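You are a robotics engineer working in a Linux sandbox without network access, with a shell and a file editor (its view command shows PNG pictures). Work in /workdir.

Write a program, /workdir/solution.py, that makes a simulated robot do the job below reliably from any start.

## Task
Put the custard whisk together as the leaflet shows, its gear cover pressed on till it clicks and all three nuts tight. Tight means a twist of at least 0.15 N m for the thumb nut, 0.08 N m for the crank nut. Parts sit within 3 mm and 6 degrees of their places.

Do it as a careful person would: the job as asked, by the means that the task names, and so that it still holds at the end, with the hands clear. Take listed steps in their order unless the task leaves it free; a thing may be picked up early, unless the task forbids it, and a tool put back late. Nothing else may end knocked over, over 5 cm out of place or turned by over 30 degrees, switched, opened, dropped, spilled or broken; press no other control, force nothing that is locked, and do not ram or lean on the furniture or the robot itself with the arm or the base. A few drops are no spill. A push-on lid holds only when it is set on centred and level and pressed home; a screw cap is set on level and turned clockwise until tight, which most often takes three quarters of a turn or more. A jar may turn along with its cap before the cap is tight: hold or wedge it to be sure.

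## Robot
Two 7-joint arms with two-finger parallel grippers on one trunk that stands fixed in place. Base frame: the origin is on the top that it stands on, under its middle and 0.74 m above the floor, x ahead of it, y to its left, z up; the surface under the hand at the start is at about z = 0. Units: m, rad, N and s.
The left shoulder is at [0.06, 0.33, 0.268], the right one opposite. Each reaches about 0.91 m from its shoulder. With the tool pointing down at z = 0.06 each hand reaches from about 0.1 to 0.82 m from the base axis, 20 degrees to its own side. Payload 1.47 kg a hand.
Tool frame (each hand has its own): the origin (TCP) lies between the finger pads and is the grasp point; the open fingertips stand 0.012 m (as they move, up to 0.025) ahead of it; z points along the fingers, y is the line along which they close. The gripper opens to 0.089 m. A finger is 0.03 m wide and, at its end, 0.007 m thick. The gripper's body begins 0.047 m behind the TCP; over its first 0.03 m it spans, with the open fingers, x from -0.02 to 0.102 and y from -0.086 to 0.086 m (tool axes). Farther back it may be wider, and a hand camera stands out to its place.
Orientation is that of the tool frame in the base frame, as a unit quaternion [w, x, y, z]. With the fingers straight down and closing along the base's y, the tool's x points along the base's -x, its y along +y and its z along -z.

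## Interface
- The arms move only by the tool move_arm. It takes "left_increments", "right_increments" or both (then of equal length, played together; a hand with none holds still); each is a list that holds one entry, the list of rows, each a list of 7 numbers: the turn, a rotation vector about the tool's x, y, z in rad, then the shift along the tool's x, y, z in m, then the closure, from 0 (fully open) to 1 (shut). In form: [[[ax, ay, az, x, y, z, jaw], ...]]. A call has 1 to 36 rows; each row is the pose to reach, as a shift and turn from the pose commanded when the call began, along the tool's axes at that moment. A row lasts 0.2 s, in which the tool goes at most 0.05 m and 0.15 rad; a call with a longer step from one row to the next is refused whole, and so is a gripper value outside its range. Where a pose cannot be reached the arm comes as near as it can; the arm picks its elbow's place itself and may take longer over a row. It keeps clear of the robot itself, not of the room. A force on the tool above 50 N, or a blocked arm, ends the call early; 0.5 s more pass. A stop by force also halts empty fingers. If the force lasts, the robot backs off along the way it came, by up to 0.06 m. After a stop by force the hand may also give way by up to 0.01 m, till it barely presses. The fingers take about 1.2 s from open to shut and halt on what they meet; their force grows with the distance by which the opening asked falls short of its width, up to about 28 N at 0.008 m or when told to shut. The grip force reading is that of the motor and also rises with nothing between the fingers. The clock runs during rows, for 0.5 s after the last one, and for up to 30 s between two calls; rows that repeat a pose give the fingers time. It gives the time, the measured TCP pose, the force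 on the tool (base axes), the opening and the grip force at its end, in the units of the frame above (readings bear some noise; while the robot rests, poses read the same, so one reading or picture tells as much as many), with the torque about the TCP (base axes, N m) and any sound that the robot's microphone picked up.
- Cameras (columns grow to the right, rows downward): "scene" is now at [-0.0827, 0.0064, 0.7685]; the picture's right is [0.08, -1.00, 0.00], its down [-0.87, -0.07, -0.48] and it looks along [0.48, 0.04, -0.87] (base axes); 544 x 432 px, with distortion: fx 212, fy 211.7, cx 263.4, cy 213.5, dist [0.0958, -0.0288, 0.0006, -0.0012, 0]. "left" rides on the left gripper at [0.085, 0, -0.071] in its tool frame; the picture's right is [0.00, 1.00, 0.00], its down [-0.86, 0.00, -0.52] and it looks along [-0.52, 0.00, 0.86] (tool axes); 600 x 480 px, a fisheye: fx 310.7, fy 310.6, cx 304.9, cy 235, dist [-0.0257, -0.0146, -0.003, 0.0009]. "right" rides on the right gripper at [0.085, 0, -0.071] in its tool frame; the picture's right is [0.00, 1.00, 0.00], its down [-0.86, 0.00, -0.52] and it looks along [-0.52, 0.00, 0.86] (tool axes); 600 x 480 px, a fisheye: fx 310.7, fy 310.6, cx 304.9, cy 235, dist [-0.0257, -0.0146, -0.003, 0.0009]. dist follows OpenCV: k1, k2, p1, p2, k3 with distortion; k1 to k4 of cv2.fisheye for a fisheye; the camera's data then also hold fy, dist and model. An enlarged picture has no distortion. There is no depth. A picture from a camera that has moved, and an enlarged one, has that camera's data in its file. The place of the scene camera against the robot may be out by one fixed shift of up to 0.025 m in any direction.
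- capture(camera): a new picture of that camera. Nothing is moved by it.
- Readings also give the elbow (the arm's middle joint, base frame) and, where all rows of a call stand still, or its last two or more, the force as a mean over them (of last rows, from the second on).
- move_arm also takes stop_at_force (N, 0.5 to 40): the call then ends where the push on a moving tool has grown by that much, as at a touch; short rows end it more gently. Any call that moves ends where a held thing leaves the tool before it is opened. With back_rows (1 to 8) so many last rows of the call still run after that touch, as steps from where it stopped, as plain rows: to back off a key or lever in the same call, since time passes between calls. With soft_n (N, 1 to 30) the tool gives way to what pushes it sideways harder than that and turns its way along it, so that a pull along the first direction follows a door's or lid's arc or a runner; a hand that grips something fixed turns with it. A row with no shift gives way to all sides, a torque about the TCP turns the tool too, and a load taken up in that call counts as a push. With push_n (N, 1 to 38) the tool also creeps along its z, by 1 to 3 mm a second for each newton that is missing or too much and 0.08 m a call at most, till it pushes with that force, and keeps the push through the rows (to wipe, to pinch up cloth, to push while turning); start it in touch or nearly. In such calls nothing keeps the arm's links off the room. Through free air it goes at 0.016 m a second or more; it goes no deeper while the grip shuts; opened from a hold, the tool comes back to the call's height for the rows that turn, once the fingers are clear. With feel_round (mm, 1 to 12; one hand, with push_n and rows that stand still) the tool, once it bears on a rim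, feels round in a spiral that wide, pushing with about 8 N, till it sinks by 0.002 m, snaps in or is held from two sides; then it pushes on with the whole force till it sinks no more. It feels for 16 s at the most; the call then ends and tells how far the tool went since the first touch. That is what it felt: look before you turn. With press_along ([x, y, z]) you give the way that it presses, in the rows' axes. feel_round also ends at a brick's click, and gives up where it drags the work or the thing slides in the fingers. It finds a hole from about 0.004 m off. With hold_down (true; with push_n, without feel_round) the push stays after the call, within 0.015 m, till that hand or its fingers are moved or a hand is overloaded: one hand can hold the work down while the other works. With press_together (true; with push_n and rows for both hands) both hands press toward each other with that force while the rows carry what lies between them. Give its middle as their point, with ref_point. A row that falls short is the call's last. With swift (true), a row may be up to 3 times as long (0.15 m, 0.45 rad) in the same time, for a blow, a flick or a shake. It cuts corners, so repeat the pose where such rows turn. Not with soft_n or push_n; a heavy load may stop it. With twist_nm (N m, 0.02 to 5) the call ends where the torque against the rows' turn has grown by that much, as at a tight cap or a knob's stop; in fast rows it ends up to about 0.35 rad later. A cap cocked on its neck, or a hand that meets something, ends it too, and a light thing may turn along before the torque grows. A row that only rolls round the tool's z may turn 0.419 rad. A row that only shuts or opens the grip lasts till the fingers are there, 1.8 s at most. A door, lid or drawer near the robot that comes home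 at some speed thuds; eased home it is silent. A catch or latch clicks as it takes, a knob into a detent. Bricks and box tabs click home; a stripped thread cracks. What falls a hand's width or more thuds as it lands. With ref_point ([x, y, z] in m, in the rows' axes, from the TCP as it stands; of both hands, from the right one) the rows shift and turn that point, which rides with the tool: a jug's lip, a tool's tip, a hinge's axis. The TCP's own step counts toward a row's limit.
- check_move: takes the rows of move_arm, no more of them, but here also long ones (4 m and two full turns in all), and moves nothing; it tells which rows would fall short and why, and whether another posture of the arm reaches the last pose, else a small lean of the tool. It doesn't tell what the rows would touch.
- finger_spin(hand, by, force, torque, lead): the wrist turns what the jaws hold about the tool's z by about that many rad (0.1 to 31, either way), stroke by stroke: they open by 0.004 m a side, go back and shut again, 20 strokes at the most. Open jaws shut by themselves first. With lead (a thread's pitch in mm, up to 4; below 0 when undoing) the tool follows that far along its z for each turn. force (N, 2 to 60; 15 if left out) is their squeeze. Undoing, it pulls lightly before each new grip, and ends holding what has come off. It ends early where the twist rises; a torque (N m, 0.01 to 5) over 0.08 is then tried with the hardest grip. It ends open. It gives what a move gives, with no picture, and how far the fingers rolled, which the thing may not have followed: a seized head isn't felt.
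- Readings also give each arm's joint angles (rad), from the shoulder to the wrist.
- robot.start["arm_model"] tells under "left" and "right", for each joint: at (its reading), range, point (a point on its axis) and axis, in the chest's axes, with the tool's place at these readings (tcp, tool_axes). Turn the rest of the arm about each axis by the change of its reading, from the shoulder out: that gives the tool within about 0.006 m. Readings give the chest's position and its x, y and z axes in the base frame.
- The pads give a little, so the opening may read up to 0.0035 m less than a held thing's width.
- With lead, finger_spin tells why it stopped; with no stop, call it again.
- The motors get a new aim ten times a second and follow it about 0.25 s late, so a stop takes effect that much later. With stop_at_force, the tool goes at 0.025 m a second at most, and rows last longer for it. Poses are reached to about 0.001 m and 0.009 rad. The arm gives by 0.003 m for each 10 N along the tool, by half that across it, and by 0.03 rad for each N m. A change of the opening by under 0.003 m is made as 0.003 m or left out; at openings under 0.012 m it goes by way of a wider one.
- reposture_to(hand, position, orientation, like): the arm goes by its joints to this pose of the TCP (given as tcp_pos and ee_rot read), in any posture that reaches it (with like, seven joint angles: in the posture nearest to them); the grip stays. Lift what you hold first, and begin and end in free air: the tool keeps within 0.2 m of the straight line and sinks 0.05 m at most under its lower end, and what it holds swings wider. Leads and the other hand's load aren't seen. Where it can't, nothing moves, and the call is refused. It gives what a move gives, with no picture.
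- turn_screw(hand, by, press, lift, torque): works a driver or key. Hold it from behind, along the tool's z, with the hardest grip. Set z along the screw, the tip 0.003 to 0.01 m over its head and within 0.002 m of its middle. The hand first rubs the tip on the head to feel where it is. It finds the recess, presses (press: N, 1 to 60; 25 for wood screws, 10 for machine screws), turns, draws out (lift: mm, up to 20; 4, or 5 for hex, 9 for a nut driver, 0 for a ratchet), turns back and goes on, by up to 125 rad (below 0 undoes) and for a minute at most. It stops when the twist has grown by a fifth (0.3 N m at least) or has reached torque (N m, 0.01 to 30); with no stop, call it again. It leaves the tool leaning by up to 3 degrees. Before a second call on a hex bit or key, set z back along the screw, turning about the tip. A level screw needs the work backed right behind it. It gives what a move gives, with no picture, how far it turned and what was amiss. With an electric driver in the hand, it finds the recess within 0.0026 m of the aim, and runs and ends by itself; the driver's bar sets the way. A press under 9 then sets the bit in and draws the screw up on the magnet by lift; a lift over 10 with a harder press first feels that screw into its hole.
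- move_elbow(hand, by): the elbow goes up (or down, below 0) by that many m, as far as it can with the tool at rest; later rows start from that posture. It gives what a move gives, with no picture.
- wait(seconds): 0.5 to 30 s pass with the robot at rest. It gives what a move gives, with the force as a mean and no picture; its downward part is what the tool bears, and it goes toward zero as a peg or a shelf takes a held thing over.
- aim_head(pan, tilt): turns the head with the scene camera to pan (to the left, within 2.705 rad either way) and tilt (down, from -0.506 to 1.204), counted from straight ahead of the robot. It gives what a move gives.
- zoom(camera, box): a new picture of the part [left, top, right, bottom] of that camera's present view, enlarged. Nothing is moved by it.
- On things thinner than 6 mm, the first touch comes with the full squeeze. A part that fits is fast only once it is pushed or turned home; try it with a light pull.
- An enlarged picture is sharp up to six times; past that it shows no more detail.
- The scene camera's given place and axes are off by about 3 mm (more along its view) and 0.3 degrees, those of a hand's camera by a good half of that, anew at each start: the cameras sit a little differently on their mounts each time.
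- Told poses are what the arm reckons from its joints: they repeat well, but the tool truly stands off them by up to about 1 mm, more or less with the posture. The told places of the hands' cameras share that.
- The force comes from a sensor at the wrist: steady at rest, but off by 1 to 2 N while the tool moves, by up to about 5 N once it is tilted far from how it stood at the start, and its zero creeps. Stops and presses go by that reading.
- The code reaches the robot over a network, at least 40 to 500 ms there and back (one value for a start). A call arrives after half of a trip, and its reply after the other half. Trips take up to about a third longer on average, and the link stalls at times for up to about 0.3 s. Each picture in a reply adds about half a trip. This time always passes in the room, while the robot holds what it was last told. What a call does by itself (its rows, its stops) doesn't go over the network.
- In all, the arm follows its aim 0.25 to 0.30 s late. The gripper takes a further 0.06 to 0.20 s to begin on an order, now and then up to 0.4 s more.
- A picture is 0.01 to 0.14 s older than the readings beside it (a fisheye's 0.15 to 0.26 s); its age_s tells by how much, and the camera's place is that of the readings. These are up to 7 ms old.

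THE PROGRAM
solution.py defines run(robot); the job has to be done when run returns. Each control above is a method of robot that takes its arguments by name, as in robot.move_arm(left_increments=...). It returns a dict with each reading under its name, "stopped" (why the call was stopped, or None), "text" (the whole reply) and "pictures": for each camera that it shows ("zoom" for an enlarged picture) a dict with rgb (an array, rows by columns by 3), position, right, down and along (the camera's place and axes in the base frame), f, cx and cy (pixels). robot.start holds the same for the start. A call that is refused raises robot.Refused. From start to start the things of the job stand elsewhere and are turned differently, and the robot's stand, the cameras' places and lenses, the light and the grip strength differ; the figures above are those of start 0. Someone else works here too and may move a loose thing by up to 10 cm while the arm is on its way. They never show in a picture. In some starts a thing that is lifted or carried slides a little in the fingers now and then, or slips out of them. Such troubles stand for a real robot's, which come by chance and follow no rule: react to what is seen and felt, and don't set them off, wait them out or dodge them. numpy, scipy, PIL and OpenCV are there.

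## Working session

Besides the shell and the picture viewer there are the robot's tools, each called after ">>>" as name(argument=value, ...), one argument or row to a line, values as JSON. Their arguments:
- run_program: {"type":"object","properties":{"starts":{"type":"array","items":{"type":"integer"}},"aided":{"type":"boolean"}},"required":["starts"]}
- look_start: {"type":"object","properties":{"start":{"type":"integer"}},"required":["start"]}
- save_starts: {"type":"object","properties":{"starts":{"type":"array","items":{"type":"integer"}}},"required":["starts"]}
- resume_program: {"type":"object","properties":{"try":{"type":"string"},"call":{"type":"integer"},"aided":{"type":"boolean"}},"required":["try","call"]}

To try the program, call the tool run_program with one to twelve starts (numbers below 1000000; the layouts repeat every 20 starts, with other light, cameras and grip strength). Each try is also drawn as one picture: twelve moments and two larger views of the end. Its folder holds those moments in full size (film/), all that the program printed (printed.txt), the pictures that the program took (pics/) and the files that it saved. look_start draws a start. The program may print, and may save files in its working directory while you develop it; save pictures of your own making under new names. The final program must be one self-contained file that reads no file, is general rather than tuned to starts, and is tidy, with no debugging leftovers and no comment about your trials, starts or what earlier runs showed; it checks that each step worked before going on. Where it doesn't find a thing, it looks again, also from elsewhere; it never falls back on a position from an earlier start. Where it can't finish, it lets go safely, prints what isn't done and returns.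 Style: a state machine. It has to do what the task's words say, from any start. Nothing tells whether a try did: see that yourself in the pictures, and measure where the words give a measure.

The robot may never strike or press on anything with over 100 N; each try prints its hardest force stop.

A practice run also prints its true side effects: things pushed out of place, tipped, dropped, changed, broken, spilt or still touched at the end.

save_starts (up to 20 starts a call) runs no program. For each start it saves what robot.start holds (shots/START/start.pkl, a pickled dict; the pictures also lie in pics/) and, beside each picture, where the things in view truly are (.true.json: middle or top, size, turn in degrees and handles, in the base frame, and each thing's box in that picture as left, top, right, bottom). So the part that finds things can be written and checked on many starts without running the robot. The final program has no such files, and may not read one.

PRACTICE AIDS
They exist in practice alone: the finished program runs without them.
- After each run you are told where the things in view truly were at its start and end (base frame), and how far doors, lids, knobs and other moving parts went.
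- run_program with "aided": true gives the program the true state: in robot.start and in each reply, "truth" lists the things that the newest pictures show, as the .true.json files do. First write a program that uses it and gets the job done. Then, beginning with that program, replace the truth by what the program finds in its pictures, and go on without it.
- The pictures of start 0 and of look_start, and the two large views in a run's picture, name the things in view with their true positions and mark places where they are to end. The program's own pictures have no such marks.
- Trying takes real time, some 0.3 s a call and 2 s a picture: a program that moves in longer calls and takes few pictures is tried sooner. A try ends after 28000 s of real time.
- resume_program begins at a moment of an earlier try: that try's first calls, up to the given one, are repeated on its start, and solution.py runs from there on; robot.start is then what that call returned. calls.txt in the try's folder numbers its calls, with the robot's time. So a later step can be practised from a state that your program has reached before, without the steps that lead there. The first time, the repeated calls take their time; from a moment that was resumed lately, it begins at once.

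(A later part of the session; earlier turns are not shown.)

```bash
cd /workdir && cat dev/p6_job.py
```

```text
# ---------------------------------------------------------------------------------------------
# The leaflet's steps, and the state machine that goes through them
# ---------------------------------------------------------------------------------------------

@dataclass(eq=False)
class Step:
    """A part's seat in the jar's frame and the way to it (mm).

    entry: the height over the seat at which the part meets its peg or socket. gap: the room above that which
    lets the camera see both. period: the turn (degrees) after which it fits again. catch: the height at which
    it rests before it is screwed or pressed home. slack: how far off that height it may seem to be. twist: the
    least that counts as tight (N m). fast: it has been felt to be tight, or heard to click."""
    kind: str
    x: float
    z: float
    entry: float
    gap: float
    period: int
    catch: float = 0.0
    slack: float = 5.0
    twist: float = 0.0
    fast: bool = False
    done: bool = False
    setbacks: float = 0

    def seats(self, base=None):
        base = shift([self.x * MM, 0, self.z * MM]) if base is None else base
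        return [base @ spin(yaw * DEG) for yaw in range(0, 360, self.period)]

    @property
    def hover(self):
        return (self.entry + self.gap) * MM


def leaflet_steps():
    return [*(Step("beater", side * SOCKET_X, SOCKET_FLOOR, 18, 6, 15, slack=10) for side in (-1, 1)),
            Step("bridge", 0, LUG_TOP, 31, 6, 180),
            *(Step("thumb nut", side * STUD_X, 91.5, 13.5, 13, 15, catch=7, slack=3.2, twist=0.15) for side in (-1, 1)),
            *(Step("small gear", side * SOCKET_X, 95.5, 17, 22, 90) for side in (-1, 1)),
            Step("large gear", 0, 95.5, 48.3, 29, 60),
            Step("cover", 0, 91.5, 52.3, 6, 180, catch=3),
            Step("crank", 0, 118.5, 25.3, 14, 180),
            Step("crank nut", 0, 130.5, 13.3, 13, 15, catch=7, slack=3.2, twist=0.08)]


STATIONS = {"left": (0.25, 0.43, 0.60), "right": (-0.12, -0.30, -0.48)}
JAR_LOOSE = ((4 * MM, 4 * MM, MM), (0.15 * DEG, 0.15 * DEG, 2 * DEG))
MOST_SETBACKS = 12
REPLANNED = {"approach": "plan", "align": "carry", "search": "survey", "seek_jar": "recover", "screw": "check"}
CLOSING = {"give_up": "finish", "finish": "report", "report": None}


def station(arm, y, again=0):
    """A pose to look over the table from; each further search looks from elsewhere."""
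    x, z, lean = ((0.33, 0.30, -15), (0.40, 0.24, -22), (0.29, 0.26, -5))[again % 3]
    return tool_pose([x, y, z], 90 * DEG if arm.side == "left" else -90 * DEG, lean * DEG)


class Job:
    """Each state is a method that returns the next state's name, or raises Trouble; the closing ones run in order."""

    def __init__(self, robot):
        self.robot = robot
        self.arms = [Arm(robot, side) for side in ("left", "right")]
        self.table = Table(self.arms)
        self.steps = leaflet_steps()
        self.step, self.arm = self.steps[0], self.arms[0]
        self.thing = self.grasp = self.seat = self.view = None
        self.fitting = self.jar_known = False
        self.surveys = self.searches = self.misses = self.rise = self.clarity = 0

    def run(self):
        state = "survey"
        while state:
            state = self.advance(state)

    def advance(self, state):
        try:
            following = getattr(self, state)()
        except OutOfReach as trouble:
            self.set_back(trouble, 0.5)
            following = REPLANNED.get(state, state)
        except Exception as trouble:
            if not isinstance(trouble, Trouble): import traceback; say("CRASH", traceback.format_exc()[-1500:])
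            self.set_back(trouble)
            following = "recover"
        if state in CLOSING:
            return CLOSING[state]
        return following if self.step.done or self.step.setbacks <= MOST_SETBACKS else "give_up"

    def set_back(self, why, weight=1.0):
        print(f"{self.step.kind}: {why}")
        self.step.setbacks += weight

    # ----- moving about -----

    def use(self, arm):
        """Makes this the working arm, with the other one out of its way."""
        for other in self.arms:
            if other is not arm:
                self.park(other)
        self.arm = arm

    def park(self, arm):
        pose = station(arm, STATIONS[arm.side][-1])
        if gap_between(arm.pose, pose)[0] > 20 * MM:
            travel(self.table, arm, pose)

    def go_to_see(self, thing, distance):
        """Takes a hand to where its camera sees a thing well, and not from where it looked before."""
        options, hiders = [], self.table.hiders(thing)
        for arm, yaw, pitch in itertools.product(self.arms, np.arange(12) * 30 * DEG, np.radians([10, -20, 35])):
            tool = backed(tool_pose(thing.middle, yaw, pitch), distance)
            if norm((tool[:3, 3] - arm.kinematics.shoulder)[:2]) < 0.68:
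                view = View(arm.lens["rgb"], tool @ arm.mount, 200, (300, 240), hiders)
                cost = 5 * (1 - share_seen(thing.shape, thing.pose, view)) + abs(pitch - 10 * DEG)
                cost += 0.25 * gap_between(arm.pose, tool)[1] + 2 * norm(thing.middle - arm.kinematics.shoulder)
                cost += sum(max(0.0, 2 - 15 * norm(view.eye - eye)) for eye in thing.looks)
                options.append((cost, arm, tool))
        options = [(cost + strain(self.table.things, arm, tool), arm, tool)
                   for cost, arm, tool in sorted(options, key=lambda option: option[0])[:40]
                   if clearance(self.table.things, tool, WIDEST) > 20 * MM]
        cost, arm, tool = min(options, key=lambda option: option[0], default=(np.inf, None, None))
        if cost == np.inf:
            raise Trouble("there is no place to look from")
        self.use(arm)
        arm.asked = WIDEST
        travel(self.table, arm, tool)
        thing.looks.append((arm.pose @ arm.mount)[:3, 3])

    def close_up(self, thing, border=14 * MM):
        self.go_to_see(thing, 0.085 + 0.5 * thing.shape.radius)
        return self.arm.picture_of(thing.corners, border)

    def let_go(self):
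        arm = self.arm
        arm.load = None
        arm.set_opening(min(self.grasp.width + RELEASE, WIDEST))
        clear = backed(arm.pose, 10 * MM)
        arm.follow(glide(arm.aim, clear, 4 * MM) + glide(clear, backed(clear, RETREAT - 10 * MM), 15 * MM))

    # ----- finding things -----

    def overview(self, arm, y):
        arm.asked = WIDEST
        travel(self.table, arm, station(arm, y, self.surveys))
        if arm.mount is arm.told_mount:
            arm.calibrate()
        return stitched(arm.picture([75, 30, 320, 275]), arm.picture([290, 30, 535, 275]))

    def survey(self):
        """Looks over the whole table."""
        views = []
        for arm in self.arms:
            if views or self.surveys:
                self.use(arm)
            own = [self.overview(arm, y) for y in STATIONS[arm.side]]
            arm.white = table_colour(own)
            for view in own:
                view.white = arm.white
            views += own
        self.surveys += 1
        self.table.find_fixtures(views)
        self.jar_known = True
        for kind in KINDS:
            self.table.find(kind, views)
        return "choose"

    def choose(self):
        """Takes up the leaflet's next step."""
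        steps = [step for step in self.steps if not step.done]
        if not steps:
            return "finish"
        if steps[0] is not self.step:
            self.step, self.searches = steps[0], 0
            for arm in self.arms:
                arm.refused.clear()
        self.misses = 0
        for self.thing in self.table.loose(*KINDS):
            if self.thing.score < 0.3 and self.thing.kind != "large gear" and not self.thing.looks and self.surveys < 4:
                return "verify"
        loose = self.table.loose(self.step.kind)
        if not loose:
            self.set_back("it was not found")
            return "survey"
        self.thing = min(loose, key=lambda thing: len(thing.looks) + tilt_of(thing.pose) / 2 - thing.score)
        return "look"

    def confirm(self):
        """Sees from close by whether the part is there and how it lies; in doubt, from other sides too."""
        thing, sure = self.thing, KINDS[self.thing.kind].sure
        for again in range(3):
            self.view = self.close_up(thing)
            fit = self.table.examine(thing, self.view)
            note("look " + thing.kind, fit, [self.view])
            if fit.score < 0.6 * sure:
                break
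            moved = norm(apply(fit.pose, thing.shape.middle) - thing.middle)
            agrees = again and moved < 3 * MM and angle_between(fit.pose[:3, 2], thing.pose[:3, 2]) < 8 * DEG
            thing.pose = phased(thing.kind, self.table.levelled(thing.kind, fit.pose), self.view)
            if agrees or fit.score > sure and moved < 15 * MM:
                return True
        return False

    def verify(self):
        """Makes sure of a doubtful find at once, lest the true part stand in the hands' way unknown."""
        return "choose" if self.confirm() else "search"

    def look(self):
        return "plan" if self.confirm() else "search"

    def search(self):
        """The part is not where it was: looks round that place, before the whole table is gone over again."""
        thing, table = self.thing, self.table
        self.set_back(f"the {thing.kind} is not where it was", 0.5)
        table.forget(thing)
        self.searches += 1
        if self.searches % 2 == 0:
            return "survey"
        place = thing.middle * [1, 1, 0]
        self.go_to_see(Thing("board", shift(place), looks=thing.looks), 0.2)
        view = self.arm.picture_of(place + circle(0.11 + thing.shape.radius, 0, 8))
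        table.find(thing.kind, [view], 0.2, place)
        return "choose" if len(table.all(thing.kind)) == KINDS[thing.kind].count else "survey"

    def seek_jar(self):
        """The jar is not where it was: looks for it from higher up."""
        arm = self.arm
        self.set_back("the jar is not where it was")
        arm.feel(raised(arm.pose, 60 * MM), 15, 10 * MM)
        travel(self.table, arm, placed(arm.pose, [*arm.place[:2], max(arm.place[2], 0.3)]))
        self.table.find_jar([arm.picture_of(apply(self.table.jar.pose, circle(0.2, 0.08, 8)))])
        self.jar_known = True
        return "carry" if arm.load else "check"

    # ----- taking a part -----

    def headroom(self):
        """The height over its seat at which the part is clear of the whole whisk."""
        top = max(thing.corners[:, 2].max() for thing in (self.table.jar, *self.table.fitted))
        return max(self.step.hover + 15 * MM, top + 8 * MM - self.step.z * MM)

    def mountings(self, arm, grip, width, seats):
        """Cost, seat and the least height (m) to which the hand can take it, for each way to mount the held part."""
        others, options = self.table.but(self.thing), []
        for seat in seats:
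            tool = self.table.jar.pose @ seat @ inverse(grip)
            low = next((low for low in np.arange(0, 1 if self.step.kind == "cover" else 8, 2) * MM
                        if clearance(others, raised(tool, low), width + RELEASE) > 0.3 * MM), None)
            room = 0 if low is None else clearance(others, raised(tool, low + 8 * MM), width + RELEASE)
            if room > 2 * MM:
                cost = max(strain(others, arm, pose) for pose in (tool, backed(tool, RETREAT), raised(tool, self.headroom())))
                options.append((cost + (low + 5 * MM) / room + low / MM + angle_between(tool[:3, 2], -EZ), seat, low))
        return [option for option in options if option[0] < np.inf]

    def resting_place(self, arm, grip, width):
        """Cost and tool's pose to put the part down: upright, or on its side if it cannot be turned so far."""
        thing, spots = self.thing, free_spots(self.table, self.thing, arm)
        attitudes = [(0.0,)]
        if thing.kind in ("beater", "thumb nut", "crank nut"):
            far_over = tilt_of(thing.pose) > (45 if thing.kind == "beater" else 125) * DEG
            attitudes.insert(0 if far_over else 1, (np.pi / 2, -np.pi / 2))
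        for rank, tilts in enumerate(attitudes):
            cost, pose = plan_put_down(self.table, arm, thing, grip, width + RELEASE, tilts, spots)
            if pose is not None:
                return cost + 5 * rank, pose
        return np.inf, None

    def plan(self):
        """Chooses a grasp that will do to mount the part, or else one to lay it down better."""
        def mounting_cost(arm, grasp):
            return min((cost for cost, _, _ in self.mountings(arm, grasp.grip, grasp.width, self.step.seats())), default=np.inf)

        def put_down_cost(arm, grasp):
            return self.resting_place(arm, grasp.grip, grasp.width)[0]

        thing, wanted = self.thing, self.thing.kind == self.step.kind
        for self.fitting in (True, False) if wanted else (False,):
            best = best_pick(self.table, self.arms, thing, self.fitting, mounting_cost if self.fitting else put_down_cost)
            if best:
                arm, self.grasp = best
                self.use(arm)
                say("plan", arm.side, "fitting", self.fitting, "cost %.2f open %.0f" % (self.grasp.cost, self.grasp.opening / MM), "pitch %.0f" % (np.arctan2(-self.grasp.grip[0, 2], -self.grasp.grip[2, 2]) / DEG), pz(self.thing.pose @ self.grasp.pose))
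                return "approach"
        for arm in self.arms:
            arm.refused.clear()
        neighbours = [other for other in self.table.loose(*KINDS) if other is not thing
                      and norm(other.middle - thing.middle) < other.shape.radius + thing.shape.radius + 50 * MM]
        if not wanted or not neighbours or len(thing.looks) < 2:
            raise Trouble(f"the {thing.kind} cannot be taken as it lies")
        self.thing = min(neighbours, key=lambda other: len(other.looks) * 20 * MM + other.shape.distance(apply(inverse(other.pose), thing.corners)))
        self.set_back(f"the {self.thing.kind} is in the way")
        return "look"

    def approach(self):
        """Measures the part once more from just in front of it, and makes the grasp suit that."""
        arm, thing, table = self.arm, self.thing, self.table
        planned = thing.pose @ self.grasp.pose
        arm.asked = self.grasp.opening
        travel(table, arm, backed(planned, STANDOFF), (planned, raised(planned, 45 * MM)))
        view = arm.picture_of(thing.corners)
        fit = table.measure(thing.kind, thing.pose, [view], 3 * MM, thing)
        if fit.score > 0.1:
            fit = table.measure(thing.kind, fit.pose, [view, self.view], 1.2 * MM, thing)
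        note("pick " + thing.kind, fit, [view])
        moved = norm(apply(fit.pose, thing.shape.middle) - thing.middle)
        if fit.score < 0.6 * KINDS[thing.kind].sure or moved > 6 * MM:
            self.set_back(f"the {thing.kind} does not lie as it did", 0.5)
            return "look"
        before, thing.pose = thing.pose, table.levelled(thing.kind, fit.pose)
< truncated lines 311-362 >
... fits[0]))
        note("held " + thing.kind, fit, [view], thing.shape)
        say("   grip change", len(fits), (inverse(arm.pose) @ fit.pose - self.grasp.grip)[:3, 3] / MM, rotvec_of(inverse(arm.pose) @ fit.pose @ inverse(self.grasp.grip)) / DEG)
        if fit.score > least:
            arm.grip = inverse(arm.pose) @ phased(thing.kind, fit.pose, view)
        thing.pose = arm.pose @ arm.grip
        return fit.score

    def put_down(self):
        """Leaves the part at a free spot, from where it can be taken better."""
        arm, thing = self.arm, self.thing
        for hover in (40 * MM, 8 * MM):
            self.check_hold()
            _, place = self.resting_place(arm, arm.grip, self.grasp.width)
            if place is None:
                raise Trouble("there is no place to put it down")
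            travel(self.table, arm, raised(place, hover), (place, backed(place, RETREAT)))
            if hover > 10 * MM:
                self.measure_grip(arm.picture_of(apply(arm.pose @ arm.grip, thing.shape.corners)), 0.2)
        arm.feel(raised(place, -2 * MM), 5, MM)
        thing.pose, thing.looks, thing.score = arm.pose @ arm.grip, [], 2.0
        self.step.setbacks += 0.5
        self.let_go()
        return "choose" if self.jar_known else "survey"

    # ----- mounting it -----

    def goal(self):
        """The tool's pose at which the held part is in its seat."""
        return self.table.jar.pose @ self.seat @ inverse(self.arm.grip)

    def height(self):
        """How far the held part is over its seat."""
        return self.arm.pose[2, 3] - self.goal()[2, 3]

    def choose_seat(self, seats):
        options = self.mountings(self.arm, self.arm.grip, self.grasp.width, seats)
        if not options:
            raise Trouble("it cannot be mounted as it is held")
        _, self.seat, low = min(options, key=lambda option: option[0] + (
            0 if self.seat is None else gap_between(self.seat, option[1])[1]))
        self.rise = max(low, self.step.catch * MM)

    def measure_whisk(self, view):
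        """Finds the jar anew by all that is mounted on it, if need be in a wider picture; tells if it is there."""
        table, shape = self.table, self.table.whisk()
        hiders = [(thing.shape, thing.pose) for thing in table.things
                  if thing is self.thing or thing.kind in ("small gear", "large gear", "crank")]

        def best(view, moves):
            fits = []
            for x, y, yaw in moves:
                pose = table.jar.pose @ shift([x * MM, y * MM, 0]) @ spin(yaw * DEG)
                for reach in (4 * MM, 1.2 * MM):
                    fit = fit_edges(shape, pose, [view], reach, JAR_LOOSE, most=2500, least=0.15)
                    pose = fit.pose
                fits.append(fit)
                if fit.score > 0.42:
                    break
            fit = max(fits, key=lambda fit: fit.score + 0.03 * (fit is fits[0]))
            note("whisk", fit, [view], shape)
            return fit

        fit = best(view.behind(hiders), [(0, 0, 0)])
        if fit.score < 0.38:
            view = self.arm.picture_of(apply(table.jar.pose, shape.corners))
            fit = best(view.behind(hiders), itertools.product((0, 7, -7), (0, 7, -7), (0, 4, -4)))
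        self.jar_known = fit.score > 0.24
        if self.jar_known:
            table.move_jar(fit.pose)
        return self.jar_known

    def measure_peg(self, view):
        """Turns the seat to suit the square or hexagon that the part goes onto."""
        step, table = self.step, self.table
        kind, period = {"small gear": ("beater", 90), "crank": ("large gear", 60)}[step.kind]
        peg = min(table.all(kind), key=lambda thing: norm((thing.pose - table.jar.pose @ self.seat)[:2, 3]))
        fit = keyed(kind, peg.pose, view.behind([(self.thing.shape, self.thing.pose)]), np.arange(-period / 2, period / 2, 7.5), 0.5 * MM)
        note("peg " + kind, fit, [view], KEYS[kind])
        found = inverse(table.jar.pose) @ fit.pose if fit.score > 0.3 else peg.seat
        base = shift([*((found + peg.seat)[:2, 3] / 2), step.z * MM]) @ spin(wrap(yaw_of(found), period * DEG))
        self.choose_seat(step.seats(base))

    def picture_over_seat(self, reach):
        """A picture of the held part and of what lies within this reach of its seat."""
        arm = self.arm
        self.check_hold()
        peg = apply(self.table.jar.pose @ self.seat, circle(reach, 0.5 * self.step.entry * MM, 4))
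        held = apply(arm.pose @ arm.grip, self.thing.shape.corners)
        return arm.picture_of(np.vstack([held[(held - arm.place) @ arm.pose[:3, 0] > -45 * MM], peg]))

    def carry(self):
        """Brings the part high over its seat, and makes sure of the grip and the jar before going lower."""
        self.seat = None
        self.choose_seat(self.step.seats())
        goal = self.goal()
        travel(self.table, self.arm, raised(goal, self.headroom()), (goal, backed(goal, RETREAT)))
        view = self.picture_over_seat(0.06)
        self.clarity = self.measure_grip(view)
        if self.clarity < 0.15:
            raise Trouble("it is not to be made out in the fingers")
        return "align" if self.measure_whisk(view) else "seek_jar"

    def align(self):
        """Holds the part just over its seat, by a picture that shows both."""
        arm, step = self.arm, self.step
        for _ in range(3):
            self.choose_seat(step.seats(self.seat))
            travel(self.table, arm, raised(self.goal(), step.hover))
            view = self.picture_over_seat(0.03)
            self.measure_grip(view, 0.7 * self.clarity)
            if not self.measure_whisk(view):
                return "seek_jar"
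            if step.kind in ("small gear", "crank"):
                self.measure_peg(view)
            distance, angle = gap_between(arm.pose, raised(self.goal(), step.hover))
            say("   off by %.2f mm %.2f deg" % (distance / MM, angle / DEG), (raised(self.goal(), step.hover) - arm.pose)[:3, 3] / MM)
            if distance < 3 * MM and angle < 5 * DEG:
                return "insert"
        raise Trouble("it does not stay in line with its seat")

    def lower(self):
        """Lowers the part till it bears, and pushes it over a chamfer; tells if it is as far down as it should go."""
        for force in (7,) if self.step.kind == "bridge" else (7, 13):
            touched = self.arm.feel(raised(self.goal(), self.rise - 8 * MM), force)["stopped"]
            self.check_hold()
            if not touched or self.is_down():
                return bool(touched)
        return False

    def is_down(self):
        say("   height %.1f" % (self.height() / MM), "lateral", (self.arm.pose - self.goal())[:2, 3] / MM)
        return abs(self.height() - self.rise) < self.step.slack * MM

    def insert(self):
        step = self.step
        self.arm.settle(raised(self.goal(), (step.entry + 3) * MM), 0.7 * MM)
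        if self.lower() or self.height() > self.rise and self.coax():
            return "screw" if step.twist else "press" if step.catch else "square_up"
        return "withdraw"

    def withdraw(self):
        """Lifts a part that does not go home, to line it up anew; every third time, to take it anew."""
        self.misses += 1
        self.set_back("it does not go into its seat", 0.5)
        self.arm.feel(raised(self.arm.pose, self.step.hover - self.height()), 15, 4 * MM)
        return "carry" if self.misses % 3 else "put_down"

    def coax(self):
        """Tries a keyed part a little turned to either side, and feels round for the hole, till it goes down."""
        arm, seat = self.arm, self.seat
        TAG[0] = "stuck"; arm.picture_of(apply(arm.pose @ arm.grip, self.thing.shape.corners), 15 * MM)
        if self.step.kind in ("small gear", "large gear", "crank") and self.height() < 14 * MM:
            for angle in (6, -6, 12, -12):
                lifted, height = raised(arm.pose, 2 * MM), self.height() + 2 * MM
                self.seat = seat @ spin(angle * DEG)
                arm.follow([lifted, *glide(lifted, raised(self.goal(), height), 0.01), raised(self.goal(), height)])
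                if self.lower():
                    return True
            return False
        arm.play([arm.aim] * 3, push_n=10, feel_round=2.5, press_along=[*map(float, -arm.pose[2, :3])])
        if not self.measure_whisk(self.picture_over_seat(0.06)):
            return False
        return self.is_down() or self.step.period == 60 and self.height() < 14 * MM and self.coax()

    def square_up(self):
        """Turns a gear or the crank on its axle to stand as in the leaflet, so that the next gear meshes."""
        arm, step = self.arm, self.step
        if step.kind in ("small gear", "large gear", "crank"):
            before = self.seat
            self.choose_seat(step.seats(placed(np.eye(4), before[:3, 3])))
            turned = wrap(yaw_of(self.seat) - yaw_of(before))
            if abs(turned) > 2 * DEG:
                axis = self.table.jar.pose @ before
                start = raised(arm.pose, 0.5 * MM)
                arm.follow([axis @ spin(angle) @ inverse(axis) @ start for angle in np.linspace(0, turned, int(abs(turned) / 0.1) + 2)])
            for peg in self.table.fitted:
                if peg.kind in ("beater", "large gear") and norm((peg.seat - before)[:2, 3]) < 5 * MM:
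                    peg.seat = peg.seat @ spin(turned)
        return "release"

    def press(self):
        """Presses the cover home, till its click is heard."""
        arm = self.arm
        for force in (28, 36):
            arm.feel(raised(arm.pose, -25 * MM), force, 0.8 * MM)
            say("   height %.1f" % (self.height() / MM), arm.sounds)
            self.step.fast = "snap" in arm.sounds or "click" in arm.sounds
            if self.step.fast:
                return "release"
        return "withdraw"

    def screw(self):
        """Runs a nut down its thread, from a grip that is in line with the stud, till it is tight."""
        arm, step, width = self.arm, self.step, self.grasp.width
        arm.load = None
        arm.set_opening(width + RELEASE)
        arm.grip = inverse(tool_pose(EZ * (PINCHES[step.kind][0].low * MM + tip_reach(width))))
        self.seat = placed(spin(yaw_of(inverse(self.table.jar.pose) @ arm.pose @ arm.grip)), self.seat[:3, 3])
        self.thing.seat = self.seat
        if self.height() > 30 * MM:
            travel(self.table, arm, raised(self.goal(), 30 * MM))
        arm.settle(raised(self.goal(), self.rise), 0.6 * MM)
        twist, stopped = step.twist * max(1.7 - 0.2 * self.misses, 1.15), ""
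        while not stopped and self.height() > -2 * MM:
            turns = (self.height() + 3 * MM) / MM
            stopped = arm.spin(min(SPIN_BY, 2 * np.pi * turns), lead=1.0, torque=twist)
            say("   height %.1f" % (self.height() / MM), stopped)
            if SPIN_BY < 10:
                step.fast = True
                return "release"
        step.fast = "twist" in stopped and self.height() < 4 * MM
        if stopped and not step.fast:
            arm.spin(-2 * np.pi, lead=-1.0)
        return "release"

    def release(self):
        self.thing.seat = self.seat
        self.let_go()
        return "check"

    def seat_fit(self, view):
        """The part's fit in its seat, or somewhat over it."""
        thing, table = self.thing, self.table
        view = view.behind(table.hiders(thing, *table.all("cover", "beater"), table.jar))
        fits = [fit_edges(thing.shape, raised(thing.pose, height * MM), [view], 2 * MM, ((MM, MM, 3 * MM), 2 * DEG), least=0.1)
                for height in np.arange(0, self.step.entry + 1, 4)]
        fit = max(fits, key=lambda fit: fit.score + 0.06 * (fit is fits[0]))
        note("seated " + thing.kind, fit, [view], thing.shape)
        return fit

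    def check(self):
        """Makes sure by a picture that the part sits in its seat; in doubt, by one more from another side."""
        thing, step = self.thing, self.step
        self.table.move_jar(self.table.jar.pose)
        thing.looks = [(self.arm.pose @ self.arm.mount)[:3, 3]]
        for again in (False, True):
            view = self.close_up(thing, 25 * MM) if again else self.arm.picture_of(thing.corners, 25 * MM)
            if not self.measure_whisk(view):
                return "seek_jar"
            fit = self.seat_fit(view)
            if fit.score > 0.33 or step.fast:
                break
        off = inverse(thing.pose) @ fit.pose
        say("   sits", pz(off))
        in_line = fit.score > 0.2 and norm(off[:2, 3]) < 4 * MM and tilt_of(off) < 6 * DEG
        step.done = step.fast if step.catch else in_line and abs(off[2, 3]) < 5 * MM
        if step.done:
            return "choose"
        self.set_back("it is not home")
        if step.twist and in_line:
            self.rise = float(np.clip(off[2, 3] - MM, 0, step.catch * MM))
            self.misses += self.rise < 3 * MM
            return "screw"
        thing.pose, thing.seat = fit.pose, None
        return "choose"

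    # ----- when something goes wrong, and the end -----

    def recover(self):
        """Gets the hand clear, and goes on from what is sure."""
        arm, thing = self.arm, self.thing
        arm.read(self.robot.wait(seconds=1))
        if self.holds():
            arm.feel(raised(arm.pose, 40 * MM), 20, 8 * MM)
            return "put_down"
        dropped, arm.load = arm.load, None
        if dropped and self.seat is not None and gap_between(arm.pose, self.goal())[0] < self.step.hover + 5 * MM:
            return "release"
        if dropped:
            thing.pose = shift(apply(arm.pose @ arm.grip, thing.shape.middle) * [1, 1, 0])
        elif arm.asked == 0:
            arm.set_opening(max(self.grasp.opening, arm.opening + RELEASE))
        if arm.place[2] < 0.2:
            arm.feel(backed(arm.pose, 40 * MM), 20, 8 * MM)
        if dropped:
            return "search"
        if not self.jar_known:
            return "survey"
        return "check" if thing and thing.seat is not None and thing.kind == self.step.kind and not self.step.done else "choose"

    def give_up(self):
        """Leaves what a hand still holds at a free spot or, failing that, on whatever is under it."""
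        arm = self.arm
        with suppress(Trouble):
            if self.holds():
                arm.feel(raised(arm.pose, 40 * MM), 20, 8 * MM)
                self.put_down()
        if self.holds():
            for _ in range(4):
                if arm.feel(raised(arm.pose, -80 * MM), 6, 4 * MM)["stopped"]:
                    break
        if arm.asked == 0:
            self.let_go()

    def finish(self):
        """Takes both hands clear."""
        for arm in self.arms:
            self.park(arm)

    def report(self):
        missing = [step.kind for step in self.steps if not step.done]
        print("Not done: " + ", ".join(missing) if missing else "The whisk is together.")


SPIN_BY = 31
```

```bash
cd /workdir && ls -la --time-style=full-iso runs | tail -20; ls -la --time-style=full-iso dev tools solution.py; for r in 016_start20 016_start33 017_start20; do echo == $r; ls runs/$r; tail -5 runs/$r/printed.txt; done
```

```text
drwxr-xr-x  7 agent agent 4096 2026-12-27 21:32:16.322309906 +0000 013_start24
drwxr-xr-x  7 agent agent 4096 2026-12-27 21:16:56.474278204 +0000 013_start28
drwxr-xr-x  7 agent agent 4096 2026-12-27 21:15:08.998274500 +0000 013_start29
drwxr-xr-x  7 agent agent 4096 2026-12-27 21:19:22.382283233 +0000 013_start33
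drwxr-xr-x  7 agent agent 4096 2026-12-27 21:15:56.458276136 +0000 013_start37
drwxr-xr-x  7 agent agent 4096 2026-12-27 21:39:45.486325386 +0000 013_start39
drwxr-xr-x  4 agent agent 4096 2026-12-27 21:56:44.302360499 +0000 014_start3
drwxr-xr-x  7 agent agent 4096 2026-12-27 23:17:19.454527140 +0000 015_start21
drwxr-xr-x  7 agent agent 4096 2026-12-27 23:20:42.038534122 +0000 015_start22
drwxr-xr-x  7 agent agent 4096 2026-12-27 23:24:21.638541690 +0000 015_start24
drwxr-xr-x  7 agent agent 4096 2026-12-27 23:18:22.702529319 +0000 015_start25
drwxr-xr-x  7 agent agent 4096 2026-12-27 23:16:16.182524959 +0000 015_start26
drwxr-xr-x  7 agent agent 4096 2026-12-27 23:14:40.186521651 +0000 015_start28
drwxr-xr-x  7 agent agent 4096 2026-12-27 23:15:19.334523000 +0000 015_start29
drwxr-xr-x  7 agent agent 4096 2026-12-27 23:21:57.766536731 +0000 015_start33
drwxr-xr-x  7 agent agent 4096 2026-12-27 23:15:27.670523287 +0000 015_start37
drwxr-xr-x  7 agent agent 4096 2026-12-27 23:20:11.350533064 +0000 015_start39
drwxr-xr-x  4 agent agent 4096 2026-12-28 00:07:00.490629879 +0000 016_start20
drwxr-xr-x  4 agent agent 4096 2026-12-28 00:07:00.206629869 +0000 016_start33
drwxr-xr-x  4 agent agent 4096 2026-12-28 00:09:05.590634191 +0000 017_start20
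-rw-r--r-- 1 agent agent 112637 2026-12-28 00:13:06.317865730 +0000 solution.py

dev:
total 164
drwxr-xr-x  2 agent agent  4096 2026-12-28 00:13:06.111113084 +0000 .
drwxr-xr-x 10 agent agent  4096 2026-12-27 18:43:19.085960533 +0000 ..
-rw-r--r--  1 agent agent  3399 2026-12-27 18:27:06.397927010 +0000 exp_arm.py
-rw-r--r--  1 agent agent  6037 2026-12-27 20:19:52.284092036 +0000 lib.py
-rw-r--r--  1 agent agent  2956 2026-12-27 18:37:02.761680187 +0000 models_fit.py
-rw-r--r--  1 agent agent  3245 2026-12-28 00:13:06.101421358 +0000 p0_head.py
-rw-r--r--  1 agent agent  6597 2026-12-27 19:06:27.529688927 +0000 p1_shape.py
-rw-r--r--  1 agent agent  8782 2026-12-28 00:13:06.099432898 +0000 p1b_parts.py
-rw-r--r--  1 agent agent 12513 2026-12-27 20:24:16.608499416 +0000 p2_vision.py
-rw-r--r--  1 agent agent 10989 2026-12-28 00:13:06.099989785 +0000 p3_arm.py
-rw-r--r--  1 agent agent 15684 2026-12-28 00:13:06.101105686 +0000 p4_table.py
-rw-r--r--  1 agent agent 16554 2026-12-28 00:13:06.100730993 +0000 p5_plan.py
-rw-r--r--  1 agent agent 32845 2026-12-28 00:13:06.102416159 +0000 p6_job.py
-rw-r--r--  1 agent agent  2168 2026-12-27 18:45:41.413513867 +0000 shim.py
-rw-r--r--  1 agent agent  1310 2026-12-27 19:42:14.363412041 +0000 x_exp.py
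-rw-r--r--  1 agent agent  3268 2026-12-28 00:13:06.111113084 +0000 x_run.py
-rw-r--r--  1 agent agent   846 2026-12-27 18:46:08.222030083 +0000 x_survey.py

tools:
total 64
drwxr-xr-x  2 agent agent 4096 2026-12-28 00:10:06.138636277 +0000 .
drwxr-xr-x 10 agent agent 4096 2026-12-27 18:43:19.085960533 +0000 ..
-rwxr-xr-x  1 agent agent  173 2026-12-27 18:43:18.977960529 +0000 build.sh
-rwxr-xr-x  1 agent agent  307 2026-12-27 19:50:15.834098968 +0000 dev.sh
-rw-r--r--  1 agent agent 1179 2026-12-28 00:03:09.962411780 +0000 gs.py
-rw-r--r--  1 agent agent  817 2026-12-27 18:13:44.086424835 +0000 lay.py
-rw-r--r--  1 agent agent  971 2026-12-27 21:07:28.299497790 +0000 lg.py
-rw-r--r--  1 agent agent  712 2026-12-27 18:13:07.585898101 +0000 mont.py
-rw-r--r--  1 agent agent 1849 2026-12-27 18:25:01.693922712 +0000 rect.py
-rw-r--r--  1 agent agent  537 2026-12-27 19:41:21.986080569 +0000 sf.py
-rw-r--r--  1 agent agent  656 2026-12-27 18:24:02.397920668 +0000 showlog.py
-rw-r--r--  1 agent agent  543 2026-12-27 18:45:41.441965439 +0000 sv.py
-rw-r--r--  1 agent agent  644 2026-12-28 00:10:06.142636278 +0000 svs.py
-rw-r--r--  1 agent agent 2054 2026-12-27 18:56:24.964072294 +0000 tfind.py
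-rw-r--r--  1 agent agent 1638 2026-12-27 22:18:05.930404670 +0000 tlook.py
-rw-r--r--  1 agent agent  517 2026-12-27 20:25:37.417082044 +0000 tplan.py
== 016_start20
film
film.png
pics
printed.txt
solution.py
           ~~~~~~~~~~~~^^
Refused: no such method
== 016_start33
film
film.png
pics
printed.txt
solution.py
           ~~~~~~~~~~~~^^
Refused: no such method
== 017_start20
calls.txt
film
film.png
log.txt
pics
printed.txt
solution.py
up.pkl
```

```bash
cd /workdir && sed -n 305,366p dev/p6_job.py; cat dev/x_run.py dev/shim.py tools/dev.sh tools/build.sh
```

```text
        note("pick " + thing.kind, fit, [view])
        moved = norm(apply(fit.pose, thing.shape.middle) - thing.middle)
        if fit.score < 0.6 * KINDS[thing.kind].sure or moved > 6 * MM:
            self.set_back(f"the {thing.kind} does not lie as it did", 0.5)
            return "look"
        before, thing.pose = thing.pose, table.levelled(thing.kind, fit.pose)
        grasp = refitted(table, thing, self.grasp, before)
        if grasp: say("   moved %.1f mm %.1f deg" % tuple(np.divide(gap_between(planned, thing.pose @ grasp.pose), (MM, DEG))))
        if grasp is None or np.divide(gap_between(planned, thing.pose @ grasp.pose), (8 * MM, 12 * DEG)).max() > 1:
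            self.set_back("the grasp does not suit it after all", 0.5)
            return "plan"
        self.grasp = grasp
        return "take"

    def take(self):
        """Goes down round the part, shuts the fingers and lifts it. A grasp that is baulked is not tried again."""
        arm, thing, grasp = self.arm, self.thing, self.grasp
        goal = thing.pose @ grasp.pose
        arm.asked = grasp.opening
        arm.settle(backed(goal, 22 * MM), 1.2 * MM)
        arm.feel(goal, 6, 3 * MM)
        if gap_between(arm.pose, goal)[0] < 4 * MM:
            arm.set_opening(0.0)
        if arm.opening > grasp.width + 2 * MM:
            arm.refused.append(goal)
            raise Trouble("something is in the fingers' way")
        if arm.opening < grasp.width - 4.5 * MM:
            raise Trouble("the fingers did not close on it")
        arm.load, arm.grip, arm.sounds, self.seat = thing, grasp.grip, "", None
        clear = raised(arm.aim, 20 * MM)
        arm.follow(glide(arm.aim, clear, 5 * MM) + glide(clear, raised(clear, 25 * MM), 15 * MM))
        self.check_hold()
        return "carry" if self.fitting else "put_down"

    def holds(self):
        return self.arm.load is not None and self.arm.opening > self.grasp.width - 5 * MM

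    def check_hold(self):
        if not self.holds():
            raise Trouble("it slipped out of the fingers")

    def measure_grip(self, view, least=0.15):
        """Finds the held part anew, for it may slide or swing between the pads; tells how well it was seen."""
        arm, thing, fits = self.arm, self.thing, []
        view = view.behind([(self.table.jar.shape, self.table.jar.pose)])
        pads = shift(EZ * (tip_reach(self.grasp.width) - 8 * MM))
        # A beater seen from the side or end on shows too little of its swing to be trusted.
        pitches, give = ((0,), 0.25 * DEG) if thing.kind == "beater" else ((0, 12, -12), 4 * DEG)
        for x, z, pitch in itertools.product((0, 5, -5), (0, 5, -5), pitches):
            pose = arm.pose @ pads @ shift([x * MM, 0, z * MM]) @ turn(EY * pitch * DEG) @ inverse(pads) @ arm.grip
            for reach in (4 * MM, 1.2 * MM):
                fit = fit_edges(thing.shape, pose, [view], reach, ((3 * MM, 0.5 * MM, 2 * MM), (0.7 * DEG, give, 2 * DEG)),
                                arm.pose[:3, :3], least=0.1)
                pose = fit.pose
            fits.append(fit)
            if fits[0].score > KINDS[thing.kind].sure:
                break
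        fit = max(fits, key=lambda fit: fit.score + 0.04 * (fit is fits[0]))
        note("held " + thing.kind, fit, [view], thing.shape)
        say("   grip change", len(fits), (inverse(arm.pose) @ fit.pose - self.grasp.grip)[:3, 3] / MM, rotvec_of(inverse(arm.pose) @ fit.pose @ inverse(self.grasp.grip)) / DEG)
        if fit.score > least:
            arm.grip = inverse(arm.pose) @ phased(thing.kind, fit.pose, view)
RESUME=None; EXP=None; SPIN=31
STOP=lambda job,state: job.step.setbacks>3
#OPTIONS
def note(name,fit,views=None,shape=None):
    say('  ',name,np.round(fit.scores,2),pz(fit.pose))
    if views:
        shape=shape or SHAPES[name.split(' ',1)[1]]
        for v in views:
            im=(255*(v.rgb[:,:,::-1]/255.)**0.7).astype(np.uint8).copy(); idx,w,_=visible_edges(shape,fit.pose,v,1200)
            for p in v.project(apply(fit.pose,shape.points[idx]))[0]: cv2.circle(im,(int(p[0]*16),int(p[1]*16)),10,(0,255,0),-1,cv2.LINE_AA,4)
            cv2.putText(im,'%d %s %.2f'%(NPIC[0]-1,name,fit.score),(3,16),0,0.6,(0,255,255),2); os.makedirs('fits',exist_ok=True)
            cv2.imwrite('fits/%03d_%s.jpg'%(NPIC[0]-1,name.replace(' ','_')),im)
def checkpoint(job,state):
    r=job.robot; job.robot=None
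    for a in job.arms: a.robot=None
    keep=(job.view.maps,job.view.blockers) if job.view else None
    if keep: job.view.maps,job.view.blockers={},[]
    os.makedirs('ck',exist_ok=True)
    d=dict(job.__dict__); pickle.dump((cloud(d),state,NCALL[0],NPIC[0]),open('ck/%04d.pkl'%NCALL[0],'wb'))
    job.robot=r
    if keep: job.view.maps,job.view.blockers=keep
    for a in job.arms: a.robot=r
CLS=lambda:{c.__name__:c for c in (Arm,Kinematics,Table,Thing,Step,Grasp,View,Pinch)}
def cloud(o,memo=None):
    memo={} if memo is None else memo
    if id(o) in memo: return memo[id(o)]
    if type(o).__name__ in CLS():
        d=memo[id(o)]={'__c':type(o).__name__}; d.update({k:cloud(v,memo) for k,v in o.__dict__.items()}); return d
    if isinstance(o,dict): return {k:cloud(v,memo) for k,v in o.items()}
    if isinstance(o,list): return [cloud(v,memo) for v in o]
    return o
def solid(o,memo):
    if id(o) in memo: return memo[id(o)]
    if isinstance(o,dict) and '__c' in o:
        x=memo[id(o)]=object.__new__(CLS()[o['__c']]); x.__dict__.update({k:solid(v,memo) for k,v in o.items() if k!='__c'}); return x
    if isinstance(o,dict): return {k:solid(v,memo) for k,v in o.items()}
    if isinstance(o,list): return [solid(v,memo) for v in o]
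    return o
def restore(path,robot):
    d,state,NCALL[0],NPIC[0]=pickle.load(open(path,'rb')); job=object.__new__(Job); job.__dict__.update(solid(d,{})); job.robot=robot
    for a in job.arms: a.robot=robot
    fresh=leaflet_steps()
    for s,f in zip(job.steps,fresh): s.__dict__.update({k:v for k,v in f.__dict__.items() if k not in ('done','setbacks')})
    for s in job.steps:
        if hasattr(s,'part'): s.done=s.part is not None; del s.part; job.jar_known=True; job.rise=job.step.catch*MM
    return job,state
def run(robot):
    import traceback,builtins
    global SPIN_BY,print
    SPIN_BY=SPIN
    cv2.setNumThreads(1)
    robot=Spy(robot)
    def print(*a,**k):
        if 'file' in k: return builtins.print(*a,**k)
        say('!!!',*a); builtins.print(*a)
    job,state=restore(RESUME,robot) if RESUME else (Job(robot),'survey')
    try:
        if EXP: EXP(job); state=None
        while state:
            TAG[0]=state; say('==',state,job.step.kind if job.step else '','call',NCALL[0]); checkpoint(job,state)
            if STOP(job,state): print('dev stop'); break
            state=job.advance(state)
    except Exception:
        say(traceback.format_exc()[-1200:]); print('crashed in',state)
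# ===== dev shim (never in the final program) =====
import time, pickle, os
np.set_printoptions(precision=2, suppress=True, linewidth=190)
T0=time.time(); NPIC=[0]; TAG=['']; NCALL=[0]
def say(*a):
    with open('log.txt','a') as f: print('[%4.0f]'%(time.time()-T0),*a,file=f)
def pz(P): return '%s t%.1f y%.1f'%(np.round(P[:3,3]*1000,1),tilt_of(P)/DEG,yaw_of(P)/DEG)
class Spy:
    def __init__(s,robot): s.r=robot; s.start=robot.start; s.Refused=robot.Refused; s.last=robot.start
    def __getattr__(s,name):
        f=getattr(s.r,name)
        def call(**kw):
            t=time.time(); r=f(**kw); NCALL[0]+=1; s.last=r
            side=kw.get('hand') or ('left' if 'left_increments' in kw else 'right' if 'right_increments' in kw else None)
            extra=[l[:260] for l in r['text'].split('\n') if l and not l.startswith(('left_','right_','chest','time_s','head','truth')) and 'allow a turn' not in l]
            o={k:v for k,v in kw.items() if 'increments' not in k and k!='hand'}
            if name=='zoom': say('#%d'%NCALL[0],'zoom',NPIC[0],kw['camera'],kw['box'],'dt%.1f'%(time.time()-t))
            elif name=='check_move':
                if 'in reach' not in r['text']: say('#%d'%NCALL[0],'check',r['text'][:300])
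            elif side:
                n=len(kw[side+'_increments'][0]) if side+'_increments' in kw else name
                say('#%d'%NCALL[0],side[0].upper(),n,o or '','dt%.1f'%(time.time()-t),np.round(np.array(r[side+'_tcp_pos'])*1000,1),'F',np.round(r[side+'_ft_force'],1),'M',np.round(r[side+'_moment'],2),'op%.1f'%(r[side+'_opening']*1000),'q7 %.2f'%r[side+'_joint angles'][6],extra or '')
            else: say('#%d'%NCALL[0],name,o,extra)
            return r
        return call
_picture=Arm.picture
def picture(self,box):
    v=_picture(self,box); v.number=NPIC[0]
    os.makedirs('views',exist_ok=True)
    pickle.dump(dict(png=cv2.imencode('.png',v.rgb,[cv2.IMWRITE_PNG_COMPRESSION,1])[1],camera=v.camera,focal=v.focal,centre=v.centre,tool=self.pose,opening=self.opening,side=self.side,tag=TAG[0],box=box,truth=self.robot.last.get('truth')),open('views/%03d.pkl'%NPIC[0],'wb')); NPIC[0]+=1
    return v
Arm.picture=picture
#!/bin/bash
# dev.sh 'python options'  -> dev build of solution.py
cd /workdir; tools/build.sh shim.py x_run.py >/dev/null; python3 - "$1" <<'F'
import sys; s=open('solution.py').read(); open('solution.py','w').write(s.replace('#OPTIONS',sys.argv[1]))
F
python3 -m py_compile solution.py; wc -l solution.py
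#!/bin/bash
# build.sh [extra dev files]  -> solution.py
cd /workdir/dev; cat p[0-9]*.py "$@" > ../solution.py; python3 -m py_compile ../solution.py && wc -l ../solution.py
```

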